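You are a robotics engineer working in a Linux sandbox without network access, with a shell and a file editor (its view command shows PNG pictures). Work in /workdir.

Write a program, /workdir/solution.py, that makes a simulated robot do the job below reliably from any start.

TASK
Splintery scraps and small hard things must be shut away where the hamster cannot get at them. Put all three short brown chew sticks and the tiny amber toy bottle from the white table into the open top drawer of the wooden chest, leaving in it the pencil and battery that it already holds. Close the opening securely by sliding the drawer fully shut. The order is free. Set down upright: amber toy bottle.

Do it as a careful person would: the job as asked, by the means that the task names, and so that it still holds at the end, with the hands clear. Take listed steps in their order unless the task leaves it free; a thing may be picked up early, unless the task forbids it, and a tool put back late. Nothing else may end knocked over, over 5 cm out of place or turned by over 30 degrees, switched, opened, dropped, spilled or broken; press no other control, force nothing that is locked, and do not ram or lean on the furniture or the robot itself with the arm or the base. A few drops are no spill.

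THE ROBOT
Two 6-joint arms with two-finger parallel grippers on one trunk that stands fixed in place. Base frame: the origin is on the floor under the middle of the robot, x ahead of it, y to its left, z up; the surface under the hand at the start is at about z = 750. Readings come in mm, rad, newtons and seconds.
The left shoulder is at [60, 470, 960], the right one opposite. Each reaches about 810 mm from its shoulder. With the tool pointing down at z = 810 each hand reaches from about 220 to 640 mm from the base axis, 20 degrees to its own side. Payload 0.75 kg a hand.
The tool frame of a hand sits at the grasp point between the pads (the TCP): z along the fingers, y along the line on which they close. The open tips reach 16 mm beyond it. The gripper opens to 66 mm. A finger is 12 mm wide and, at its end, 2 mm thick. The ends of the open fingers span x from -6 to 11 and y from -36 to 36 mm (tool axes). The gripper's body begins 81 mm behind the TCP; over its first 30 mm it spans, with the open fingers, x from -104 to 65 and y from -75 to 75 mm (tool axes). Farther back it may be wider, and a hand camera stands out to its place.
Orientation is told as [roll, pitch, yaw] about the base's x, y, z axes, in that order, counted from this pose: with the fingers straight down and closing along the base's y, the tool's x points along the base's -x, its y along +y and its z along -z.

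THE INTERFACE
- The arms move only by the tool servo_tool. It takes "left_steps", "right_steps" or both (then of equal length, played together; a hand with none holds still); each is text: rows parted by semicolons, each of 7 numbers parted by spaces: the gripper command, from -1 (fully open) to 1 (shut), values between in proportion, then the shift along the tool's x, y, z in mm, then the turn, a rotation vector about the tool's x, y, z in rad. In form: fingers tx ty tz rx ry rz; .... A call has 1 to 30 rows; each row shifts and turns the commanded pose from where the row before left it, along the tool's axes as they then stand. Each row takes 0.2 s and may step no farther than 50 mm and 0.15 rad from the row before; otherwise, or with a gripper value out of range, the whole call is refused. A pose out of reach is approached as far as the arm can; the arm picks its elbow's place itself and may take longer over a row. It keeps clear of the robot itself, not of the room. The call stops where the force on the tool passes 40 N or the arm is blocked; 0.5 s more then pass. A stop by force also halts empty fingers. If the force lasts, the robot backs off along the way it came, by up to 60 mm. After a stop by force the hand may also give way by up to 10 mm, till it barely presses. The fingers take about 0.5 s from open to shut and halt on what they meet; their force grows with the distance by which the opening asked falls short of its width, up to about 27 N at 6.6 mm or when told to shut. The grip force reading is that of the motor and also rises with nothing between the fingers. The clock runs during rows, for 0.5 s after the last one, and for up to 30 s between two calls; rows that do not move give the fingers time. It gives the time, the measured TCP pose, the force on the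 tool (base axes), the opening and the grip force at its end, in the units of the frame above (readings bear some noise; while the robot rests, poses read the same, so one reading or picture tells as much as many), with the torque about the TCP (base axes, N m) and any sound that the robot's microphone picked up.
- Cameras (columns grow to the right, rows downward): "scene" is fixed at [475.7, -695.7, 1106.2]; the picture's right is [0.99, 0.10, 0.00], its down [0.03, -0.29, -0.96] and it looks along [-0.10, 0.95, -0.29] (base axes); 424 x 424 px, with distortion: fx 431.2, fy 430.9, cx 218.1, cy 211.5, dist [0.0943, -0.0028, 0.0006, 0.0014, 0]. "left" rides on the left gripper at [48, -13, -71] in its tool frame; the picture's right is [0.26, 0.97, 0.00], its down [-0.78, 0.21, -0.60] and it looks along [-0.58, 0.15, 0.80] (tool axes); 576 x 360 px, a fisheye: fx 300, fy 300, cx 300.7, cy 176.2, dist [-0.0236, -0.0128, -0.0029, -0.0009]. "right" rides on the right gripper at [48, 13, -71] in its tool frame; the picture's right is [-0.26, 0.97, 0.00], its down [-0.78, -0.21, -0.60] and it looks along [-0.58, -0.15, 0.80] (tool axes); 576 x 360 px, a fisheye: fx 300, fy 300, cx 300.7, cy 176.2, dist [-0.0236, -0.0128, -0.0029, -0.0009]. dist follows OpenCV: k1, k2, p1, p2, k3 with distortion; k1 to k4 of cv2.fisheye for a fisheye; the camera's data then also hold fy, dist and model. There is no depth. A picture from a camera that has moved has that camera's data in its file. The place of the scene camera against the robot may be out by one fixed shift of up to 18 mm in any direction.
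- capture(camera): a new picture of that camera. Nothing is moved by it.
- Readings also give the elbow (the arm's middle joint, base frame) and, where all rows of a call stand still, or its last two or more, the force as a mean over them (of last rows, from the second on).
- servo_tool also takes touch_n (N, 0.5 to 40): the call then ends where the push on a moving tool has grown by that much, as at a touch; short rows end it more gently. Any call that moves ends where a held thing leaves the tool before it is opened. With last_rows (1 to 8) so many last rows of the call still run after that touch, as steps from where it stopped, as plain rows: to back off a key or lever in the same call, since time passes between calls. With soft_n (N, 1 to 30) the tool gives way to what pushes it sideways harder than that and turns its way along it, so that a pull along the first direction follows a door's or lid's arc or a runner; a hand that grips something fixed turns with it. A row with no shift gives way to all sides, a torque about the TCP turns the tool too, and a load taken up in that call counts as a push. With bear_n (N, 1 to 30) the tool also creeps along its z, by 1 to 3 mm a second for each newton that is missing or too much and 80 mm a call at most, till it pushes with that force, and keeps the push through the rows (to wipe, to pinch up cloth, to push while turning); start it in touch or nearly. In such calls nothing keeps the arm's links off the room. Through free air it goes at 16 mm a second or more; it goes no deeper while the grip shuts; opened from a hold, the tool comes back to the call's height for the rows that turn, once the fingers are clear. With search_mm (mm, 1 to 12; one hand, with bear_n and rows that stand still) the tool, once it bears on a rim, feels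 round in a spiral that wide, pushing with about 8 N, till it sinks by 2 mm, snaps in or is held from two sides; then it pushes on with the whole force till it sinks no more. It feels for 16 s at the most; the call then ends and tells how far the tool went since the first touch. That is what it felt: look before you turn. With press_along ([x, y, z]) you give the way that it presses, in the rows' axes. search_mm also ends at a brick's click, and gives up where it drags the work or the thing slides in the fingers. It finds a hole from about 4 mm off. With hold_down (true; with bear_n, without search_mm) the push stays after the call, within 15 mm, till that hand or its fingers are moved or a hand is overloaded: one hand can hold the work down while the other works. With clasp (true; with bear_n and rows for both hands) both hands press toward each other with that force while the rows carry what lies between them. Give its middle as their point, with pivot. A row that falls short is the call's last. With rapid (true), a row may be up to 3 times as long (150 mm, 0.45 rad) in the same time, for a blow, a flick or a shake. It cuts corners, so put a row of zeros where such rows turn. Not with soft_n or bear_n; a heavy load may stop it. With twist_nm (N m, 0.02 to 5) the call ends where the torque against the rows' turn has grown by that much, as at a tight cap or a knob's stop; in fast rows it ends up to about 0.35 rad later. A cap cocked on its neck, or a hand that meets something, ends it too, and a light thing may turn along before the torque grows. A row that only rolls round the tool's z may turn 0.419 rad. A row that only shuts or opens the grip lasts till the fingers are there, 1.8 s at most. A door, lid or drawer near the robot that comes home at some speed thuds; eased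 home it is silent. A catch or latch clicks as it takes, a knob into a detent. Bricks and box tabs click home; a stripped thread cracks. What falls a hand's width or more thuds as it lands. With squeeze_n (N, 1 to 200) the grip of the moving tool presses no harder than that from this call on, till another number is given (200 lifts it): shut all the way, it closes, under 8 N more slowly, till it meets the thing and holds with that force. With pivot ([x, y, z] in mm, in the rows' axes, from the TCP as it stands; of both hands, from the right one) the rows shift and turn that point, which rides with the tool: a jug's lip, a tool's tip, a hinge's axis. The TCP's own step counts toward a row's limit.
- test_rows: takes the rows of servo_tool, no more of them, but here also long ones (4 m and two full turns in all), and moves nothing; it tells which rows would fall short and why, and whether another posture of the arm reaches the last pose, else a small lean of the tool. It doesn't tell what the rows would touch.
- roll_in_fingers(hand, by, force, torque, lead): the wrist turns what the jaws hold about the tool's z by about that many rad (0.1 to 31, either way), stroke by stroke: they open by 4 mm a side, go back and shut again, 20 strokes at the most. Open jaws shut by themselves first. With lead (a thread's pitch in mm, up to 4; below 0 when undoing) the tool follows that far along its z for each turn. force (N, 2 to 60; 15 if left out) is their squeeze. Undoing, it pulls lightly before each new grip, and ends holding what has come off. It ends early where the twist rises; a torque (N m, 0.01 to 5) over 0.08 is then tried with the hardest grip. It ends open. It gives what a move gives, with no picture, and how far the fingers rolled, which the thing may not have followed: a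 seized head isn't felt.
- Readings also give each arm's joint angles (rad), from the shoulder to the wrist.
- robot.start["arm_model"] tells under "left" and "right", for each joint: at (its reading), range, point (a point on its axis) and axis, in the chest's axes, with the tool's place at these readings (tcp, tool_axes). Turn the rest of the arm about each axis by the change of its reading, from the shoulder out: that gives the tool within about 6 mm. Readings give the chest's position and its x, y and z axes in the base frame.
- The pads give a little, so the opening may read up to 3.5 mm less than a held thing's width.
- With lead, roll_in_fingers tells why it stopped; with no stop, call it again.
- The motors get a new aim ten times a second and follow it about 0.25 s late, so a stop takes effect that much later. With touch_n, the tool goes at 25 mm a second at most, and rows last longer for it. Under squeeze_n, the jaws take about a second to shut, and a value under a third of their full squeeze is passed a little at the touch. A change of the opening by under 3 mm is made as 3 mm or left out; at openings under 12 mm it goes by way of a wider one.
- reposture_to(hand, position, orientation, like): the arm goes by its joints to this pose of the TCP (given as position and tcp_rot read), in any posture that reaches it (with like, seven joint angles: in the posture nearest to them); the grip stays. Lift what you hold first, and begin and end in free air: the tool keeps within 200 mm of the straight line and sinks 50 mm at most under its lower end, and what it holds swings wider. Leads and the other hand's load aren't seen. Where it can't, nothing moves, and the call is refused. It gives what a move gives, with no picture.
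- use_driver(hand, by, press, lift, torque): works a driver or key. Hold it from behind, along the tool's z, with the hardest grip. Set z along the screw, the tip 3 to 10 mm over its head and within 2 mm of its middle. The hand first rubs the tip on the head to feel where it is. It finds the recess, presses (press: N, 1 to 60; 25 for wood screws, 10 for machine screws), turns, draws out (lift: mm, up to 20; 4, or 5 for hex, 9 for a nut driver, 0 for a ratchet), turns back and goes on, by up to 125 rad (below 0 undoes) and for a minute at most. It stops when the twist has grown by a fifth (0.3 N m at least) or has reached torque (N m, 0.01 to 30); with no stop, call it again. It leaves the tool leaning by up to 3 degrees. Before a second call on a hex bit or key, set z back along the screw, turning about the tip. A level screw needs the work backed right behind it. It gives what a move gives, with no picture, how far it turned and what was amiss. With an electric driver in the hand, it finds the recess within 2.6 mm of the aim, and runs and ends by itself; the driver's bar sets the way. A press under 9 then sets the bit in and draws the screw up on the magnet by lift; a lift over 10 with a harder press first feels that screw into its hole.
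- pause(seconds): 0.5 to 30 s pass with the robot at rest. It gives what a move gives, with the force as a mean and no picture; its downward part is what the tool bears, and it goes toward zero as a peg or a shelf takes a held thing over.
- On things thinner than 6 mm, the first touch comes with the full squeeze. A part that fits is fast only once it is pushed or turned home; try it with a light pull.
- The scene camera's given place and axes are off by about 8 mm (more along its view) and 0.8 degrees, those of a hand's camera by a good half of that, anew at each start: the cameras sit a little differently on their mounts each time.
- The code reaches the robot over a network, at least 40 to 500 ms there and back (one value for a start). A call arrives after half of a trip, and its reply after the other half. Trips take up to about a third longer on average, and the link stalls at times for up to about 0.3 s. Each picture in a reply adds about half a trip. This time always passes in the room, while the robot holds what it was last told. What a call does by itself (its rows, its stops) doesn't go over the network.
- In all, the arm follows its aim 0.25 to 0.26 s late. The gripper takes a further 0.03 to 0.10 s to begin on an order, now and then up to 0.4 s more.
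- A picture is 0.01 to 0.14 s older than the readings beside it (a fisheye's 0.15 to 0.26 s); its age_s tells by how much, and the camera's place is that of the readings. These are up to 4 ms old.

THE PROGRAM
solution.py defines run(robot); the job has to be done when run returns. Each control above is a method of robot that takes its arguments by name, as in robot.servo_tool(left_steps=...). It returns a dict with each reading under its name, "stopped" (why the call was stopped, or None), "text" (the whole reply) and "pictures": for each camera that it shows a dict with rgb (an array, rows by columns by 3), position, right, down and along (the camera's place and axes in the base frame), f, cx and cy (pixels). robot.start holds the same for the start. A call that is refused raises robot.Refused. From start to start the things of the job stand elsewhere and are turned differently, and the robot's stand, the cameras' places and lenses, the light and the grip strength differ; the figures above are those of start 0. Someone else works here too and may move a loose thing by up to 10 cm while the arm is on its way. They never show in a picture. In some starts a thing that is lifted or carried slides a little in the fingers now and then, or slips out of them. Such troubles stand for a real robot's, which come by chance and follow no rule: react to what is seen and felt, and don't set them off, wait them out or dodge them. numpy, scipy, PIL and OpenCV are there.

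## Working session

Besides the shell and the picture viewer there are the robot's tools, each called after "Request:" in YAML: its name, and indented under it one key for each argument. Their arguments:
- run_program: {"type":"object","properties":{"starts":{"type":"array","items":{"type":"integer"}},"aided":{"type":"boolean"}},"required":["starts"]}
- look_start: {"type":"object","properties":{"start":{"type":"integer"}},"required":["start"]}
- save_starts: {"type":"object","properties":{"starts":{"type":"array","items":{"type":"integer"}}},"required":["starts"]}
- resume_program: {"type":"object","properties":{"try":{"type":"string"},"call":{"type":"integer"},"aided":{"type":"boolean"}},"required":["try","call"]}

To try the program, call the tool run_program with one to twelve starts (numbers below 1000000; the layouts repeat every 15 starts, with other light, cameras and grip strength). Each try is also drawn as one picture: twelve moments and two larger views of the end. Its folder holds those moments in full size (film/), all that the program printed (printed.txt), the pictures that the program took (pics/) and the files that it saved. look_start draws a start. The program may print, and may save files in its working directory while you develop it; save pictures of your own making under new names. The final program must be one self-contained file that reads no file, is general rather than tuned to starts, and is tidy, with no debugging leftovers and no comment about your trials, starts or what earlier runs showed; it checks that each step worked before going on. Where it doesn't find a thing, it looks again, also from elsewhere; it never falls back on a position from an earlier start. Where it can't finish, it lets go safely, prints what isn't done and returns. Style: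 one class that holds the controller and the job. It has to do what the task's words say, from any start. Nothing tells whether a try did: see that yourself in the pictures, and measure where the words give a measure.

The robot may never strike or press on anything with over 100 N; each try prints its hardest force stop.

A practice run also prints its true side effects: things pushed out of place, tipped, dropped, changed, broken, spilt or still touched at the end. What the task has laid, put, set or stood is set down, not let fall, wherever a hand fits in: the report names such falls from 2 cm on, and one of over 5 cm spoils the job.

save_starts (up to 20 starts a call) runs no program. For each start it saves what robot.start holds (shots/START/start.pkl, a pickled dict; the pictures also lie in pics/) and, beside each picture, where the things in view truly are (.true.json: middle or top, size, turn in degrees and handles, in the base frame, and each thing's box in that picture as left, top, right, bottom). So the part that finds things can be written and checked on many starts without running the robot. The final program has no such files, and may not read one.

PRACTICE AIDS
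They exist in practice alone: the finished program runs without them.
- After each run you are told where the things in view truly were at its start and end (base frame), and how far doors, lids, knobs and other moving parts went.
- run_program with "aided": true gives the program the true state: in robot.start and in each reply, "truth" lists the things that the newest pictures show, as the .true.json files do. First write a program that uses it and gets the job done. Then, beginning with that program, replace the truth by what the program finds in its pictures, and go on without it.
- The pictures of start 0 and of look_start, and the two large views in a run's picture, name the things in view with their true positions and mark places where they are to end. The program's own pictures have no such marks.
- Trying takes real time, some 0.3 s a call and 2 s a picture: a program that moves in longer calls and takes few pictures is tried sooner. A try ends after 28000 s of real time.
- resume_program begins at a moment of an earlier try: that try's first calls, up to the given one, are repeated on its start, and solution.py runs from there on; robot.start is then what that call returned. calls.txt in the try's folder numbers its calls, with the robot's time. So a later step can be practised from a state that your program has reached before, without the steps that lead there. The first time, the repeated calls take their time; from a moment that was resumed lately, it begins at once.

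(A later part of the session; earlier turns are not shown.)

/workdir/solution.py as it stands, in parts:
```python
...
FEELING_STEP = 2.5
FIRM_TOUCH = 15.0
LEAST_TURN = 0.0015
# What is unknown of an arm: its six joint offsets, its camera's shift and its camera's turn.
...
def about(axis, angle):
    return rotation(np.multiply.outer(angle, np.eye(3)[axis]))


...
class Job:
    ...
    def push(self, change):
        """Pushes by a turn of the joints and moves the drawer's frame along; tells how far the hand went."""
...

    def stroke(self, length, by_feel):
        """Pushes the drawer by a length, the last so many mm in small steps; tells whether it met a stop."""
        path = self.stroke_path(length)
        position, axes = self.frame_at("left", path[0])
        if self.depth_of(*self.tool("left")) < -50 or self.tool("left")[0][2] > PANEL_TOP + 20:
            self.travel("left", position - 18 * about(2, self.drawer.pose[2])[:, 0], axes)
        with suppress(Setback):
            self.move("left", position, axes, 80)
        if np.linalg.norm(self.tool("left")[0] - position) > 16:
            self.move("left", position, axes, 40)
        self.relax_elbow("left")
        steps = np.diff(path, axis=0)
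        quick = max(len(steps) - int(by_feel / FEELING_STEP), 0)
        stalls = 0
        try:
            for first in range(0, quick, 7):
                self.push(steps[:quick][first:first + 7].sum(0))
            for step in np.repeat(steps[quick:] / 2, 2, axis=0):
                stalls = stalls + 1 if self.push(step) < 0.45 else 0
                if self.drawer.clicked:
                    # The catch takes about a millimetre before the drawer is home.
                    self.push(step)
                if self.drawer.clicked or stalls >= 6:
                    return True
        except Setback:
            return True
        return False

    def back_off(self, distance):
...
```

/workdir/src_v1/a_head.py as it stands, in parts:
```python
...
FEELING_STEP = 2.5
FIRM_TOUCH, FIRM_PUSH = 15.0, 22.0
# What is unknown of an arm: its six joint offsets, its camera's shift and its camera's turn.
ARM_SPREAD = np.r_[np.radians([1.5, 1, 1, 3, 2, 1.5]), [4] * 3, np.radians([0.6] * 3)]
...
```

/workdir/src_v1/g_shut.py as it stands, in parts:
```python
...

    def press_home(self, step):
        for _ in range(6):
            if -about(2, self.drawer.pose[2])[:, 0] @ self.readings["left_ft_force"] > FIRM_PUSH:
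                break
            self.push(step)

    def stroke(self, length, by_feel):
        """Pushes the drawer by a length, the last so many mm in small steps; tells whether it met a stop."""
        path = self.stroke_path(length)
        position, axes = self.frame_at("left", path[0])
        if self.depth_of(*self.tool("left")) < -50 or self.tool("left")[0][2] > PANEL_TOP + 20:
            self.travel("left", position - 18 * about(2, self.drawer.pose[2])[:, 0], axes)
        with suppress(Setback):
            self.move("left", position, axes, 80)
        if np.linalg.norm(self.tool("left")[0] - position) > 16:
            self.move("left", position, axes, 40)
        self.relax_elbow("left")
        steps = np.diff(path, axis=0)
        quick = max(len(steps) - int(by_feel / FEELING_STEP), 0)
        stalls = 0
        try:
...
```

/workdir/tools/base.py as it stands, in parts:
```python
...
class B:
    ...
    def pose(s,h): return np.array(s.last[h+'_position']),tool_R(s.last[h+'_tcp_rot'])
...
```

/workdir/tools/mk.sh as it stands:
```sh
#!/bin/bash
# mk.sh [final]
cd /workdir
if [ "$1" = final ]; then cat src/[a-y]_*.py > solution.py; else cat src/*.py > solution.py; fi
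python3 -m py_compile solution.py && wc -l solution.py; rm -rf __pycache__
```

Request:
run_program:
  starts: [0,5,6,8,9]
  aided: true

```text
start 0: the program ran to its end; ended at 205 s after 123 calls; force stops 0; side effects: none; picture: runs/031_start0/film.png
truly, at the start (base frame, mm): chew stick middle [430.0, -114.0, 755.0], turned 6.0 degrees; top right craft chest drawer inside top [623.0, 256.0, 790.0], turned -90.0 degrees; chew stick middle [577.0, -101.0, 755.0], turned 4.0 degrees; chew stick middle [567.0, -25.0, 755.0], turned 152.0 degrees; amber toy bottle middle [483.0, -168.0, 766.0], turned -9.0 degrees; top right craft chest drawer middle [569.0, 256.0, 805.0], slid to 340.0 (shut 0.0, open 343.0); pencil middle [594.0, 259.0, 794.0], turned -73.0 degrees; aa battery middle [695.0, 244.0, 797.0], turned -70.0 degrees; feed bowl middle [610.0, -260.0, 767.0], turned -90.0 degrees; teaspoon middle [630.0, -170.0, 757.0], turned 5.0 degrees; bamboo feeding tongs middle [621.0, -340.0, 754.0], turned -90.0 degrees; tongs arm middle [622.0, -329.0, 754.0], turned to -0.0 degrees (shut 0.0, open 8.0)
truly, at the end (base frame, mm): chew stick middle [430.0, -114.0, 755.0], turned 6.0 degrees; chew stick middle [577.0, -101.0, 755.0], turned 4.0 degrees; chew stick middle [567.0, -25.0, 755.0], turned 152.0 degrees; amber toy bottle middle [483.0, -168.0, 766.0], turned -9.0 degrees; top right craft chest drawer middle [909.0, 256.0, 805.0], slid to 0.1 (shut 0.0, open 343.0); carrot cube middle [577.0, -482.0, 767.0], turned 73.0 degrees; apple piece middle [573.0, -403.0, 767.0], turned 72.0 degrees; food pellet middle [575.0, -530.0, 768.0], turned -87.0 degrees; apple piece middle [608.0, -462.0, 767.0], turned -84.0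 degrees; broccoli floret middle [608.0, -539.0, 768.0], turned -59.0 degrees; food pellet middle [616.0, -507.0, 768.0], turned -34.0 degrees; wooden board middle [615.0, -470.0, 756.0], turned -88.0 degrees; bamboo feeding tongs middle [621.0, -340.0, 754.0], turned -90.0 degrees; carrot mini sushi middle [585.0, -654.0, 765.0], turned -56.0 degrees
truly, parts that move: top right craft chest drawer slides from 0 (shut) to 343 (open) mm: 340 at the start, 0.1 to 340 on the way, 0.1 at the end; tongs arm turns from 0 (shut) to 8 (open) degrees: -0 at the start, -0 to -0 on the way, -0 at the end; kitchen scale tare button slides from 0 (shut) to 2 (open) mm: -0 at the start, -0 to -0 on the way, -0 at the end; second right craft chest drawer slides from 0 (shut) to 343 (open) mm: 0 at the start, 0 to 0 on the way, 0 at the end; top left craft chest drawer slides from 0 (shut) to 343 (open) mm: 0 at the start, 0 to 0 on the way, 0 at the end; desk lamp switch slides from 0 (shut) to 2 (open) mm: -0 at the start, -0 to -0 on the way, -0 at the end; third right craft chest drawer slides from 0 (shut) to 343 (open) mm: 0 at the start, 0 to 0 on the way, 0 at the end
Not done: a bottle is not in the drawer as it should be; a stick is not in the drawer as it should be

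start 5: the program ran to its end; ended at 229 s after 151 calls; force stops 0; side effects: none; picture: runs/031_start5/film.png
truly, at the start (base frame, mm): chew stick middle [266.0, -300.0, 755.0], turned 78.0 degrees; top right craft chest drawer inside top [473.0, 56.0, 790.0], turned -90.0 degrees; chew stick middle [377.0, -275.0, 755.0], turned -121.0 degrees; chew stick middle [595.0, -282.0, 755.0], turned 175.0 degrees; amber toy bottle middle [336.0, -389.0, 766.0], turned 80.0 degrees; top right craft chest drawer middle [419.0, 56.0, 805.0], slid to 340.0 (shut 0.0, open 343.0); pencil middle [444.0, 59.0, 794.0], turned -73.0 degrees; aa battery middle [545.0, 44.0, 797.0], turned -70.0 degrees; feed bowl middle [460.0, -460.0, 767.0], turned -90.0 degrees; teaspoon middle [480.0, -370.0, 757.0], turned 5.0 degrees; bamboo feeding tongs middle [471.0, -540.0, 754.0], turned -90.0 degrees; tongs arm middle [472.0, -529.0, 754.0], turned to -0.0 degrees (shut 0.0, open 8.0); kitchen scale tare button middle [574.0, -455.0, 769.0], slid to -0.0 (shut 0.0, open 2.0); apple piece middle [423.0, -603.0, 767.0], turned 72.0 degrees; pumpkin seed middle [421.0, -638.0, 763.0], turned -54.0 degrees; kitchen scale middle [660.0, -400.0, 759.0], turned -90.0 degrees
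truly, at the end (base frame, mm): chew stick middle [266.0, -300.0, 755.0], turned 78.0 degrees; chew stick middle [377.0, -275.0, 755.0], turned -121.0 degrees; chew stick middle [595.0, -282.0, 755.0], turned 175.0 degrees; amber toy bottle middle [336.0, -389.0, 766.0], turned 80.0 degrees; top right craft chest drawer middle [758.0, 56.0, 805.0], slid to 0.8 (shut 0.0, open 343.0); feed bowl middle [460.0, -460.0, 767.0], turned -90.0 degrees; apple piece middle [423.0, -603.0, 767.0], turned 72.0 degrees; bamboo feeding tongs middle [471.0, -540.0, 754.0], turned -90.0 degrees; tongs arm middle [472.0, -529.0, 754.0], turned to -0.0 degrees (shut 0.0, open 8.0); pumpkin seed middle [421.0, -638.0, 763.0], turned -54.0 degrees; pumpkin seed middle [473.0, -610.0, 763.0], turned -7.0 degrees; teaspoon middle [480.0, -370.0, 757.0], turned 5.0 degrees; apple piece middle [458.0, -662.0, 767.0], turned -84.0 degrees; carrot cube middle [506.0, -636.0, 768.0], turned -55.0 degrees; wooden board middle [465.0, -670.0, 756.0], turned -88.0 degrees; kitchen scale tare button middle [574.0, -455.0, 769.0], slid to -0.0 (shut 0.0, open 2.0)
truly, parts that move: top right craft chest drawer slides from 0 (shut) to 343 (open) mm: 340 at the start, 0.8 to 340 on the way, 0.8 at the end; tongs arm turns from 0 (shut) to 8 (open) degrees: -0 at the start, -0 to -0 on the way, -0 at the end; kitchen scale tare button slides from 0 (shut) to 2 (open) mm: -0 at the start, -0 to -0 on the way, -0 at the end; second right craft chest drawer slides from 0 (shut) to 343 (open) mm: 0 at the start, 0 to 0 on the way, 0 at the end; top left craft chest drawer slides from 0 (shut) to 343 (open) mm: 0 at the start, 0 to 0 on the way, 0 at the end; third right craft chest drawer slides from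 0 (shut) to 343 (open) mm: 0 at the start, 0 to 0 on the way, 0 at the end; desk lamp switch slides from 0 (shut) to 2 (open) mm: -0 at the start, -0 to -0 on the way, -0 at the end
Not done: a bottle is not in the drawer as it should be; a stick is not in the drawer as it should be

start 6: the program ran to its end; ended at 233 s after 138 calls; force stops 0; side effects: none; picture: runs/031_start6/film.png
truly, at the start (base frame, mm): chew stick middle [281.0, -181.0, 755.0], turned 177.0 degrees; top right craft chest drawer inside top [573.0, 206.0, 790.0], turned -90.0 degrees; chew stick middle [456.0, -157.0, 755.0], turned 161.0 degrees; chew stick middle [550.0, -113.0, 755.0], turned -68.0 degrees; amber toy bottle middle [476.0, -227.0, 766.0], turned 1.0 degrees; top right craft chest drawer middle [519.0, 206.0, 805.0], slid to 340.0 (shut 0.0, open 343.0); pencil middle [544.0, 209.0, 794.0], turned -73.0 degrees; feed bowl middle [560.0, -310.0, 767.0], turned -90.0 degrees; aa battery middle [645.0, 194.0, 797.0], turned -70.0 degrees; teaspoon middle [580.0, -220.0, 757.0], turned 5.0 degrees; bamboo feeding tongs middle [571.0, -390.0, 754.0], turned -90.0 degrees; tongs arm middle [572.0, -379.0, 754.0], turned to -0.0 degrees (shut 0.0, open 8.0); kitchen scale tare button middle [674.0, -305.0, 769.0], slid to -0.0 (shut 0.0, open 2.0); wooden board middle [565.0, -520.0, 756.0], turned -88.0 degrees; kitchen scale middle [760.0, -250.0, 759.0], turned -90.0 degrees
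truly, at the end (base frame, mm): chew stick middle [281.0, -181.0, 755.0], turned 177.0 degrees; chew stick middle [456.0, -157.0, 755.0], turned 161.0 degrees; chew stick middle [550.0, -113.0, 755.0], turned -68.0 degrees; amber toy bottle middle [476.0, -227.0, 766.0], turned 1.0 degrees; top right craft chest drawer middle [859.0, 206.0, 805.0], slid to 0.0 (shut 0.0, open 343.0); apple piece middle [523.0, -453.0, 767.0], turned 72.0 degrees; carrot cube middle [527.0, -532.0, 767.0], turned 73.0 degrees; food pellet middle [525.0, -580.0, 768.0], turned -87.0 degrees; apple piece middle [558.0, -512.0, 767.0], turned -84.0 degrees; bamboo feeding tongs middle [571.0, -390.0, 754.0], turned -90.0 degrees; food pellet middle [566.0, -557.0, 768.0], turned -34.0 degrees; wooden board middle [565.0, -520.0, 756.0], turned -88.0 degrees; broccoli floret middle [558.0, -589.0, 768.0], turned -59.0 degrees; tongs arm middle [572.0, -379.0, 754.0], turned to -0.0 degrees (shut 0.0, open 8.0); feed bowl middle [560.0, -310.0, 767.0], turned -90.0 degrees; carrot cube middle [606.0, -486.0, 768.0], turned -55.0 degrees
truly, parts that move: top right craft chest drawer slides from 0 (shut) to 343 (open) mm: 340 at the start, -0 to 340 on the way, 0 at the end; tongs arm turns from 0 (shut) to 8 (open) degrees: -0 at the start, -0 to -0 on the way, -0 at the end; kitchen scale tare button slides from 0 (shut) to 2 (open) mm: -0 at the start, -0 to -0 on the way, -0 at the end; second right craft chest drawer slides from 0 (shut) to 343 (open) mm: 0 at the start, 0 to 0 on the way, 0 at the end; top left craft chest drawer slides from 0 (shut) to 343 (open) mm: 0 at the start, 0 to 0 on the way, 0 at the end; desk lamp switch slides from 0 (shut) to 2 (open) mm: -0 at the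 start, -0 to -0 on the way, -0 at the end; third right craft chest drawer slides from 0 (shut) to 343 (open) mm: 0 at the start, 0 to 0 on the way, 0 at the end; second left craft chest drawer slides from 0 (shut) to 343 (open) mm: 0 at the start, 0 to 0 on the way, 0 at the end
Not done: a bottle is not in the drawer as it should be; a stick is not in the drawer as it should be

start 8: the program ran to its end; ended at 172 s after 127 calls; force stops 0; side effects: none; picture: runs/031_start8/film.png
truly, at the start (base frame, mm): chew stick middle [446.0, -236.0, 755.0], turned -91.0 degrees; top right craft chest drawer inside top [523.0, 106.0, 790.0], turned -90.0 degrees; chew stick middle [342.0, -301.0, 755.0], turned -58.0 degrees; chew stick middle [621.0, -196.0, 755.0], turned -44.0 degrees; amber toy bottle middle [439.0, -309.0, 766.0], turned 80.0 degrees; top right craft chest drawer middle [469.0, 106.0, 805.0], slid to 340.0 (shut 0.0, open 343.0); pencil middle [494.0, 109.0, 794.0], turned -73.0 degrees; feed bowl middle [510.0, -410.0, 767.0], turned -90.0 degrees; aa battery middle [595.0, 94.0, 797.0], turned -70.0 degrees; teaspoon middle [530.0, -320.0, 757.0], turned 5.0 degrees; bamboo feeding tongs middle [521.0, -490.0, 754.0], turned -90.0 degrees; tongs arm middle [522.0, -479.0, 754.0], turned to -0.0 degrees (shut 0.0, open 8.0); kitchen scale tare button middle [624.0, -405.0, 769.0], slid to -0.0 (shut 0.0, open 2.0); pumpkin seed middle [470.0, -588.0, 763.0], turned -54.0 degrees; carrot cube middle [477.0, -632.0, 767.0], turned 73.0 degrees; wooden board middle [515.0, -620.0, 756.0], turned -88.0 degrees
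truly, at the end (base frame, mm): chew stick middle [446.0, -236.0, 755.0], turned -91.0 degrees; chew stick middle [342.0, -301.0, 755.0], turned -58.0 degrees; chew stick middle [621.0, -196.0, 755.0], turned -44.0 degrees; amber toy bottle middle [439.0, -309.0, 766.0], turned 80.0 degrees; top right craft chest drawer middle [809.0, 106.0, 805.0], slid to 0.0 (shut 0.0, open 343.0); apple piece middle [473.0, -553.0, 767.0], turned 72.0 degrees; pumpkin seed middle [470.0, -588.0, 763.0], turned -54.0 degrees; bamboo feeding tongs middle [521.0, -490.0, 754.0], turned -90.0 degrees; feed bowl middle [510.0, -410.0, 767.0], turned -90.0 degrees; tongs arm middle [522.0, -479.0, 754.0], turned to -0.0 degrees (shut 0.0, open 8.0); carrot cube middle [477.0, -632.0, 767.0], turned 73.0 degrees; apple piece middle [508.0, -612.0, 767.0], turned -84.0 degrees; wooden board middle [515.0, -620.0, 756.0], turned -88.0 degrees; carrot cube middle [556.0, -586.0, 768.0], turned -55.0 degrees; food pellet middle [516.0, -657.0, 768.0], turned -34.0 degrees; food pellet middle [554.0, -627.0, 768.0], turned 71.0 degrees
truly, parts that move: top right craft chest drawer slides from 0 (shut) to 343 (open) mm: 340 at the start, -0 to 340 on the way, 0 at the end; tongs arm turns from 0 (shut) to 8 (open) degrees: -0 at the start, -0 to -0 on the way, -0 at the end; kitchen scale tare button slides from 0 (shut) to 2 (open) mm: -0 at the start, -0 to -0 on the way, -0 at the end; second right craft chest drawer slides from 0 (shut) to 343 (open) mm: 0 at the start, 0 to 0 on the way, 0 at the end; top left craft chest drawer slides from 0 (shut) to 343 (open) mm: 0 at the start, 0 to 0 on the way, 0 at the end; third right craft chest drawer slides from 0 (shut) to 343 (open)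 mm: 0 at the start, 0 to 0 on the way, 0 at the end
Not done: a bottle is not in the drawer as it should be; a stick is not in the drawer as it should be

start 9: the program ran to its end; ended at 196 s after 141 calls; force stops 1, the hardest at 40 N; side effects: none; picture: runs/031_start9/film.png
truly, at the start (base frame, mm): chew stick middle [306.0, 131.0, 755.0], turned 8.0 degrees; top right craft chest drawer inside top [623.0, 506.0, 790.0], turned -90.0 degrees; chew stick middle [479.0, 114.0, 755.0], turned 3.0 degrees; chew stick middle [536.0, 162.0, 755.0], turned -21.0 degrees; amber toy bottle middle [442.0, 35.0, 766.0], turned -116.0 degrees; top right craft chest drawer middle [569.0, 506.0, 805.0], slid to 340.0 (shut 0.0, open 343.0); feed bowl middle [610.0, -10.0, 767.0], turned -90.0 degrees; apple piece middle [573.0, -153.0, 767.0], turned 72.0 degrees; bamboo feeding tongs middle [621.0, -90.0, 754.0], turned -90.0 degrees; pencil middle [594.0, 509.0, 794.0], turned -73.0 degrees; tongs arm middle [622.0, -79.0, 754.0], turned to -0.0 degrees (shut 0.0, open 8.0); teaspoon middle [630.0, 80.0, 757.0], turned 5.0 degrees; carrot cube middle [577.0, -232.0, 767.0], turned 73.0 degrees; apple piece middle [608.0, -212.0, 767.0], turned -84.0 degrees; wooden board middle [615.0, -220.0, 756.0], turned -88.0 degrees
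truly, at the end (base frame, mm): chew stick middle [306.0, 131.0, 755.0], turned 8.0 degrees; chew stick middle [479.0, 114.0, 755.0], turned 3.0 degrees; chew stick middle [536.0, 162.0, 755.0], turned -21.0 degrees; amber toy bottle middle [442.0, 35.0, 766.0], turned -116.0 degrees; top right craft chest drawer middle [909.0, 506.0, 805.0], slid to 0.0 (shut 0.0, open 343.0); mini sushi roll middle [582.0, -468.0, 765.0], turned -69.0 degrees; egg mini sushi middle [582.0, -436.0, 765.0], turned -105.0 degrees; carrot cube middle [584.0, -503.0, 765.0], turned -93.0 degrees; carrot mini sushi middle [585.0, -404.0, 765.0], turned -56.0 degrees; mini sushi roll middle [612.0, -481.0, 765.0], turned -114.0 degrees; egg mini sushi middle [613.0, -449.0, 765.0], turned -96.0 degrees; carrot mini sushi middle [610.0, -417.0, 765.0], turned -101.0 degrees; carrot cube middle [612.0, -510.0, 765.0], turned -109.0 degrees; food tray middle [612.0, -458.0, 761.0], turned -90.0 degrees; cucumber slice middle [637.0, -470.0, 762.0], turned -111.0 degrees; broccoli floret middle [637.0, -505.0, 766.0], turned -98.0 degrees
truly, parts that move: top right craft chest drawer slides from 0 (shut) to 343 (open) mm: 340 at the start, -0 to 340 on the way, 0 at the end; tongs arm turns from 0 (shut) to 8 (open) degrees: -0 at the start, -0 to -0 on the way, -0 at the end; kitchen scale tare button slides from 0 (shut) to 2 (open) mm: -0 at the start, -0 to -0 on the way, -0 at the end; second right craft chest drawer slides from 0 (shut) to 343 (open) mm: 0 at the start, 0 to 0 on the way, 0 at the end; third right craft chest drawer slides from 0 (shut) to 343 (open) mm: 0 at the start, 0 to 0 on the way, 0 at the end
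Not done: a bottle is not in the drawer as it should be; a stick is not in the drawer as it should be
```

```bash
cd /workdir && for k in 0 5 6 8; do echo == $k; grep -E "push|stroke|!!|SETB" runs/031_start$k/say.txt | tail -n 10 | cut -c1-90; done; echo == 9; grep -E "push|stroke|!!|SETB" runs/031_start9/say.txt | tail -n 40 | cut -c1-130
```

```text
== 0
   . #113 t190 push 1.2 F [-35.6, 7.3, 12.0] [9.5]
   . #114 t191 push 1.8 F [-22.9, 4.7, 10.3] [7.4]
   . #115 t192 push 1.0 F [-26.2, 5.0, 9.8] [6.7]
   . #116 t193 push 2.4 F [-5.6, 0.3, 7.6] [4.0]
   . #117 t194 push 1.0 F [-27.5, 7.0, 10.1] [3.2]
   . #118 t195 push 1.5 F [-9.5, 0.8, 8.9] [1.8]
   !! 119 None [('heard', 'click')]
   . #119 t196 push 0.9 F [-17.3, 2.7, 9.8] [0.8]
   . #120 t197 push 0.6 F [-24.6, 4.8, 11.0] [0.2]
#120 t197 stroke [47.5 34. ] True left 4.3 [0.2] F [-24.6, 4.8, 11.0]
== 5
   . #141 t214 push 2.0 F [-14.4, 1.7, 8.3] [7.6]
   . #142 t215 push 0.7 F [-16.9, 4.9, 9.7] [6.6]
   . #143 t216 push 1.1 F [-15.1, 3.1, 9.4] [5.7]
   . #144 t217 push 0.1 F [-23.8, 7.0, 9.4] [5.6]
   . #145 t218 push 1.7 F [-18.9, 5.3, 10.6] [3.7]
   . #146 t219 push 1.9 F [-20.4, 5.2, 10.4] [2.3]
   !! 147 None [('heard', 'click')]
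   . #147 t220 push 1.0 F [-16.3, 4.4, 9.8] [1.1]
   . #148 t221 push 0.2 F [-20.4, 6.6, 10.8] [0.8]
#148 t221 stroke [55.2 34. ] True left 4.9 [0.8] F [-20.4, 6.6, 10.8]
== 6
   . #128 t218 push 1.6 F [-14.1, 4.0, 9.4] [7.0]
   . #129 t219 push 0.2 F [-18.6, 4.1, 10.3] [6.8]
   . #130 t220 push 1.8 F [-18.5, 5.1, 11.1] [4.9]
   . #131 t221 push 1.6 F [-14.2, 2.5, 9.4] [3.5]
   . #132 t222 push 1.0 F [-20.2, 5.2, 11.0] [2.4]
   . #133 t223 push 0.9 F [-18.1, 4.2, 9.8] [1.5]
   !! 134 None [('heard', 'click')]
   . #134 t224 push 0.9 F [-18.3, 4.0, 10.1] [0.7]
   . #135 t226 push 1.0 F [-19.9, 2.4, 11.3] [-0.0]
#135 t226 stroke [47.7 34. ] True left 1.3 [-0.0] F [-19.9, 2.4, 11.3]
== 8
   . #117 t160 push 1.5 F [-19.7, 9.1, 8.2] [7.9]
   . #118 t160 push 1.4 F [-8.3, 0.1, 7.7] [6.5]
   . #119 t161 push 0.7 F [-16.3, 7.9, 7.3] [5.7]
   . #120 t162 push 1.5 F [-19.5, 8.8, 9.0] [4.4]
   . #121 t163 push 0.7 F [-15.0, 4.9, 8.1] [3.6]
   . #122 t163 push 1.5 F [-13.4, 4.4, 7.5] [2.0]
   !! 123 None [('heard', 'click')]
   . #123 t164 push 1.1 F [-11.6, 2.2, 7.1] [1.1]
   . #124 t165 push 1.0 F [-14.2, 2.9, 8.8] [-0.0]
#124 t165 stroke [47.6 34. ] True left 9.8 [-0.0] F [-14.2, 2.9, 8.8]
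== 9
   . #94 t140 push 11.6 F [-13.5, 0.3, 11.5] [139.8]
   . #95 t141 push 16.8 F [-15.0, 0.9, 10.8] [122.7]
   . #96 t143 push 18.1 F [-22.0, 3.3, 10.6] [104.9]
   . #97 t144 push 9.7 F [-22.8, 2.3, 10.0] [95.3]
#97 t144 stroke [63.4  0. ] False left 100.4 [95.3] F [-22.8, 2.3, 10.0]
   . #101 t148 push 16.7 F [-2.8, -0.3, 6.9] [94.9]
   . #102 t150 push 13.7 F [-16.5, 1.2, 11.5] [81.7]
   . #103 t151 push 15.1 F [-25.7, 3.5, 11.5] [67.0]
#103 t151 stroke [35.2  0. ] False left 71.9 [67.0] F [-25.7, 3.5, 11.5]
   . #107 t156 push 17.9 F [-9.7, 2.2, 7.1] [66.6]
   . #108 t158 push 14.2 F [-24.4, 3.8, 12.6] [52.9]
   . #109 t160 push 18.2 F [-25.2, 4.8, 13.1] [35.4]
   . #110 t161 push 5.5 F [-22.8, 3.6, 12.1] [30.2]
#110 t161 stroke [41.9  0. ] False left 34.1 [30.2] F [-22.8, 3.6, 12.1]
   . #114 t168 push 15.4 F [-4.9, 0.5, 10.0] [30.0]
   . #115 t170 push 13.4 F [-10.5, 1.3, 9.5] [16.9]
   . #116 t170 push 1.2 F [-15.5, 1.3, 10.2] [15.8]
   . #117 t171 push 1.2 F [-11.8, 0.0, 10.0] [14.5]
   . #118 t172 push 1.5 F [-17.5, 1.9, 11.1] [13.0]
   . #119 t173 push 1.4 F [-10.1, -0.5, 8.1] [11.5]
   !! 120 stopped in row 1 (left hand): the force on the tool passed its limit at 40 N (the readings are from after the stop); the
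SETBACK stopped in row 1 (left hand): the force on the tool passed its limit at 40 N (the readings are from after the stop); the c
#120 t174 stroke [48.1 34. ] True left 17.0 [10.9] F [-12.9, 3.9, 0.1]
   . #124 t178 push 15.9 F [-3.0, 1.4, 4.7] [10.9]
   . #125 t179 push 0.6 F [-8.1, 1.5, 4.7] [10.9]
   . #126 t180 push 0.2 F [-8.4, 2.1, 5.1] [10.9]
   . #127 t181 push 0.3 F [-2.8, -0.8, 7.7] [10.9]
   . #128 t182 push 0.7 F [-7.6, -0.6, 9.2] [10.7]
   . #129 t183 push 0.8 F [-9.6, -0.1, 8.3] [9.6]
   . #130 t183 push 0.4 F [-26.6, 4.0, 10.2] [9.3]
   . #131 t184 push 1.8 F [-14.1, 1.2, 9.2] [7.6]
   . #132 t185 push 0.9 F [-25.4, 3.4, 11.3] [6.7]
   . #133 t186 push 1.7 F [-15.8, 1.9, 8.9] [5.0]
   . #134 t186 push 1.9 F [-15.5, 1.3, 9.0] [3.2]
   . #135 t187 push 1.2 F [-14.9, 1.8, 9.2] [2.0]
   . #136 t188 push 0.8 F [-23.6, 3.7, 10.1] [1.3]
   !! 137 None [('heard', 'click')]
   . #137 t189 push 1.1 F [-21.2, 3.1, 10.3] [0.3]
   . #138 t190 push 0.5 F [-29.9, 2.5, 13.6] [-0.0]
#138 t190 stroke [31. 34.] True left 4.9 [-0.0] F [-29.9, 2.5, 13.6]
```

```bash
cd /workdir && python3 - <<'EOF'
import glob
def rep(old, new):
    p = [p for p in sorted(glob.glob('src/*.py')) if old in open(p).read()][0]
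    s = open(p).read(); assert s.count(old) == 1
    open(p, 'w').write(s.replace(old, new))
rep("FIRM_TOUCH = 15.0\n", "FIRM_TOUCH, FIRM_PUSH = 15.0, 22.0\n")
rep('''    def stroke(self, length, by_feel):
''', '''    def press_home(self, step):
        """The catch takes about a millimetre before the drawer is home, and friction may hold the arm for a step."""
        inward = about(2, self.drawer.pose[2])[:, 0]
        if self.push(step) < 0.45 and -inward @ self.readings["left_ft_force"] < FIRM_PUSH:
            self.push(step)

    def feel_home(self, steps):
        """Pushes step by step, in half steps near the chest; tells whether the drawer has clicked or stalled."""
        stalls = 0
        for step in steps:
            for part in [1] if self.drawer.travel > 14 else [0.5, 0.5]:
                stalls = stalls + part if self.push(part * step) < 0.9 * part else 0
                if self.drawer.clicked:
                    self.press_home(step / 2)
                if self.drawer.clicked or stalls >= 4:
                    return True
        return False

    def stroke(self, length, by_feel):
''')
rep('''        stalls = 0
        try:
            for first in range(0, quick, 7):
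                self.push(steps[:quick][first:first + 7].sum(0))
            for step in np.repeat(steps[quick:] / 2, 2, axis=0):
                stalls = stalls + 1 if self.push(step) < 0.45 else 0
                if self.drawer.clicked:
                    # The catch takes about a millimetre before the drawer is home.
                    self.push(step)
                if self.drawer.clicked or stalls >= 6:
                    return True
        except Setback:
            return True
        return False
''', '''        try:
            for first in range(0, quick, 7):
                self.push(steps[:quick][first:first + 7].sum(0))
            return self.feel_home(steps[quick:])
        except Setback:
            return True
''')
EOF
tools/mk.sh final && cp solution.py final_v2.py.txt && md5sum solution.py && awk 'length>120' solution.py | wc -l; diff final_v1.py.txt solution.py; python3 -m pyflakes solution.py 2>&1 | head -5
```

```text
1237 solution.py
179f06ac58a4f5eb6166cf60646ba67b  solution.py
0
48a49
> LEAST_TURN = 0.0015
651,652c652
<         moving = np.abs(change) > 0.0015
<         ways = np.where(moving & take_up, np.sign(change), arm.ways)
---
>         ways = np.where((np.abs(change) > LEAST_TURN) & take_up, np.sign(change), arm.ways)
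654c654
<         goal = start + change * moving + FRICTION_LAG * (ways - arm.ways)
---
>         goal = start + change + FRICTION_LAG * (ways - arm.ways)
668c668,669
<         self.turn_joints(hand, self.joints_for(hand, position, axes) - self.posture(hand), speed, take_up)
---
>         change = self.joints_for(hand, position, axes) - self.posture(hand)
>         self.turn_joints(hand, change * (np.abs(change) > LEAST_TURN), speed, take_up)
1150,1152c1151,1153
<         for _ in range(6):
<             if -about(2, self.drawer.pose[2])[:, 0] @ self.readings["left_ft_force"] > FIRM_PUSH:
<                 break
---
>         """The catch takes about a millimetre before the drawer is home, and friction may hold the arm for a step."""
>         inward = about(2, self.drawer.pose[2])[:, 0]
>         if self.push(step) < 0.45 and -inward @ self.readings["left_ft_force"] < FIRM_PUSH:
1154a1156,1167
>     def feel_home(self, steps):
>         """Pushes step by step, in half steps near the chest; tells whether the drawer has clicked or stalled."""
>         stalls = 0
>         for step in steps:
>             for part in [1] if self.drawer.travel > 14 else [0.5, 0.5]:
>                 stalls = stalls + part if self.push(part * step) < 0.9 * part else 0
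>                 if self.drawer.clicked:
>                     self.press_home(step / 2)
>                 if self.drawer.clicked or stalls >= 4:
>                     return True
>         return False
> 
1168d1180
<         stalls = 0
1172,1177c1184
<             for step in steps[quick:]:
<                 stalls = stalls + 1 if self.push(step) < 0.9 else 0
<                 if self.drawer.clicked:
<                     self.press_home(step / 2)
<                 if self.drawer.clicked or stalls >= 4:
<                     return True
---
>             return self.feel_home(steps[quick:])
1180d1186
<         return False
python3.13: No module named pyflakes
```

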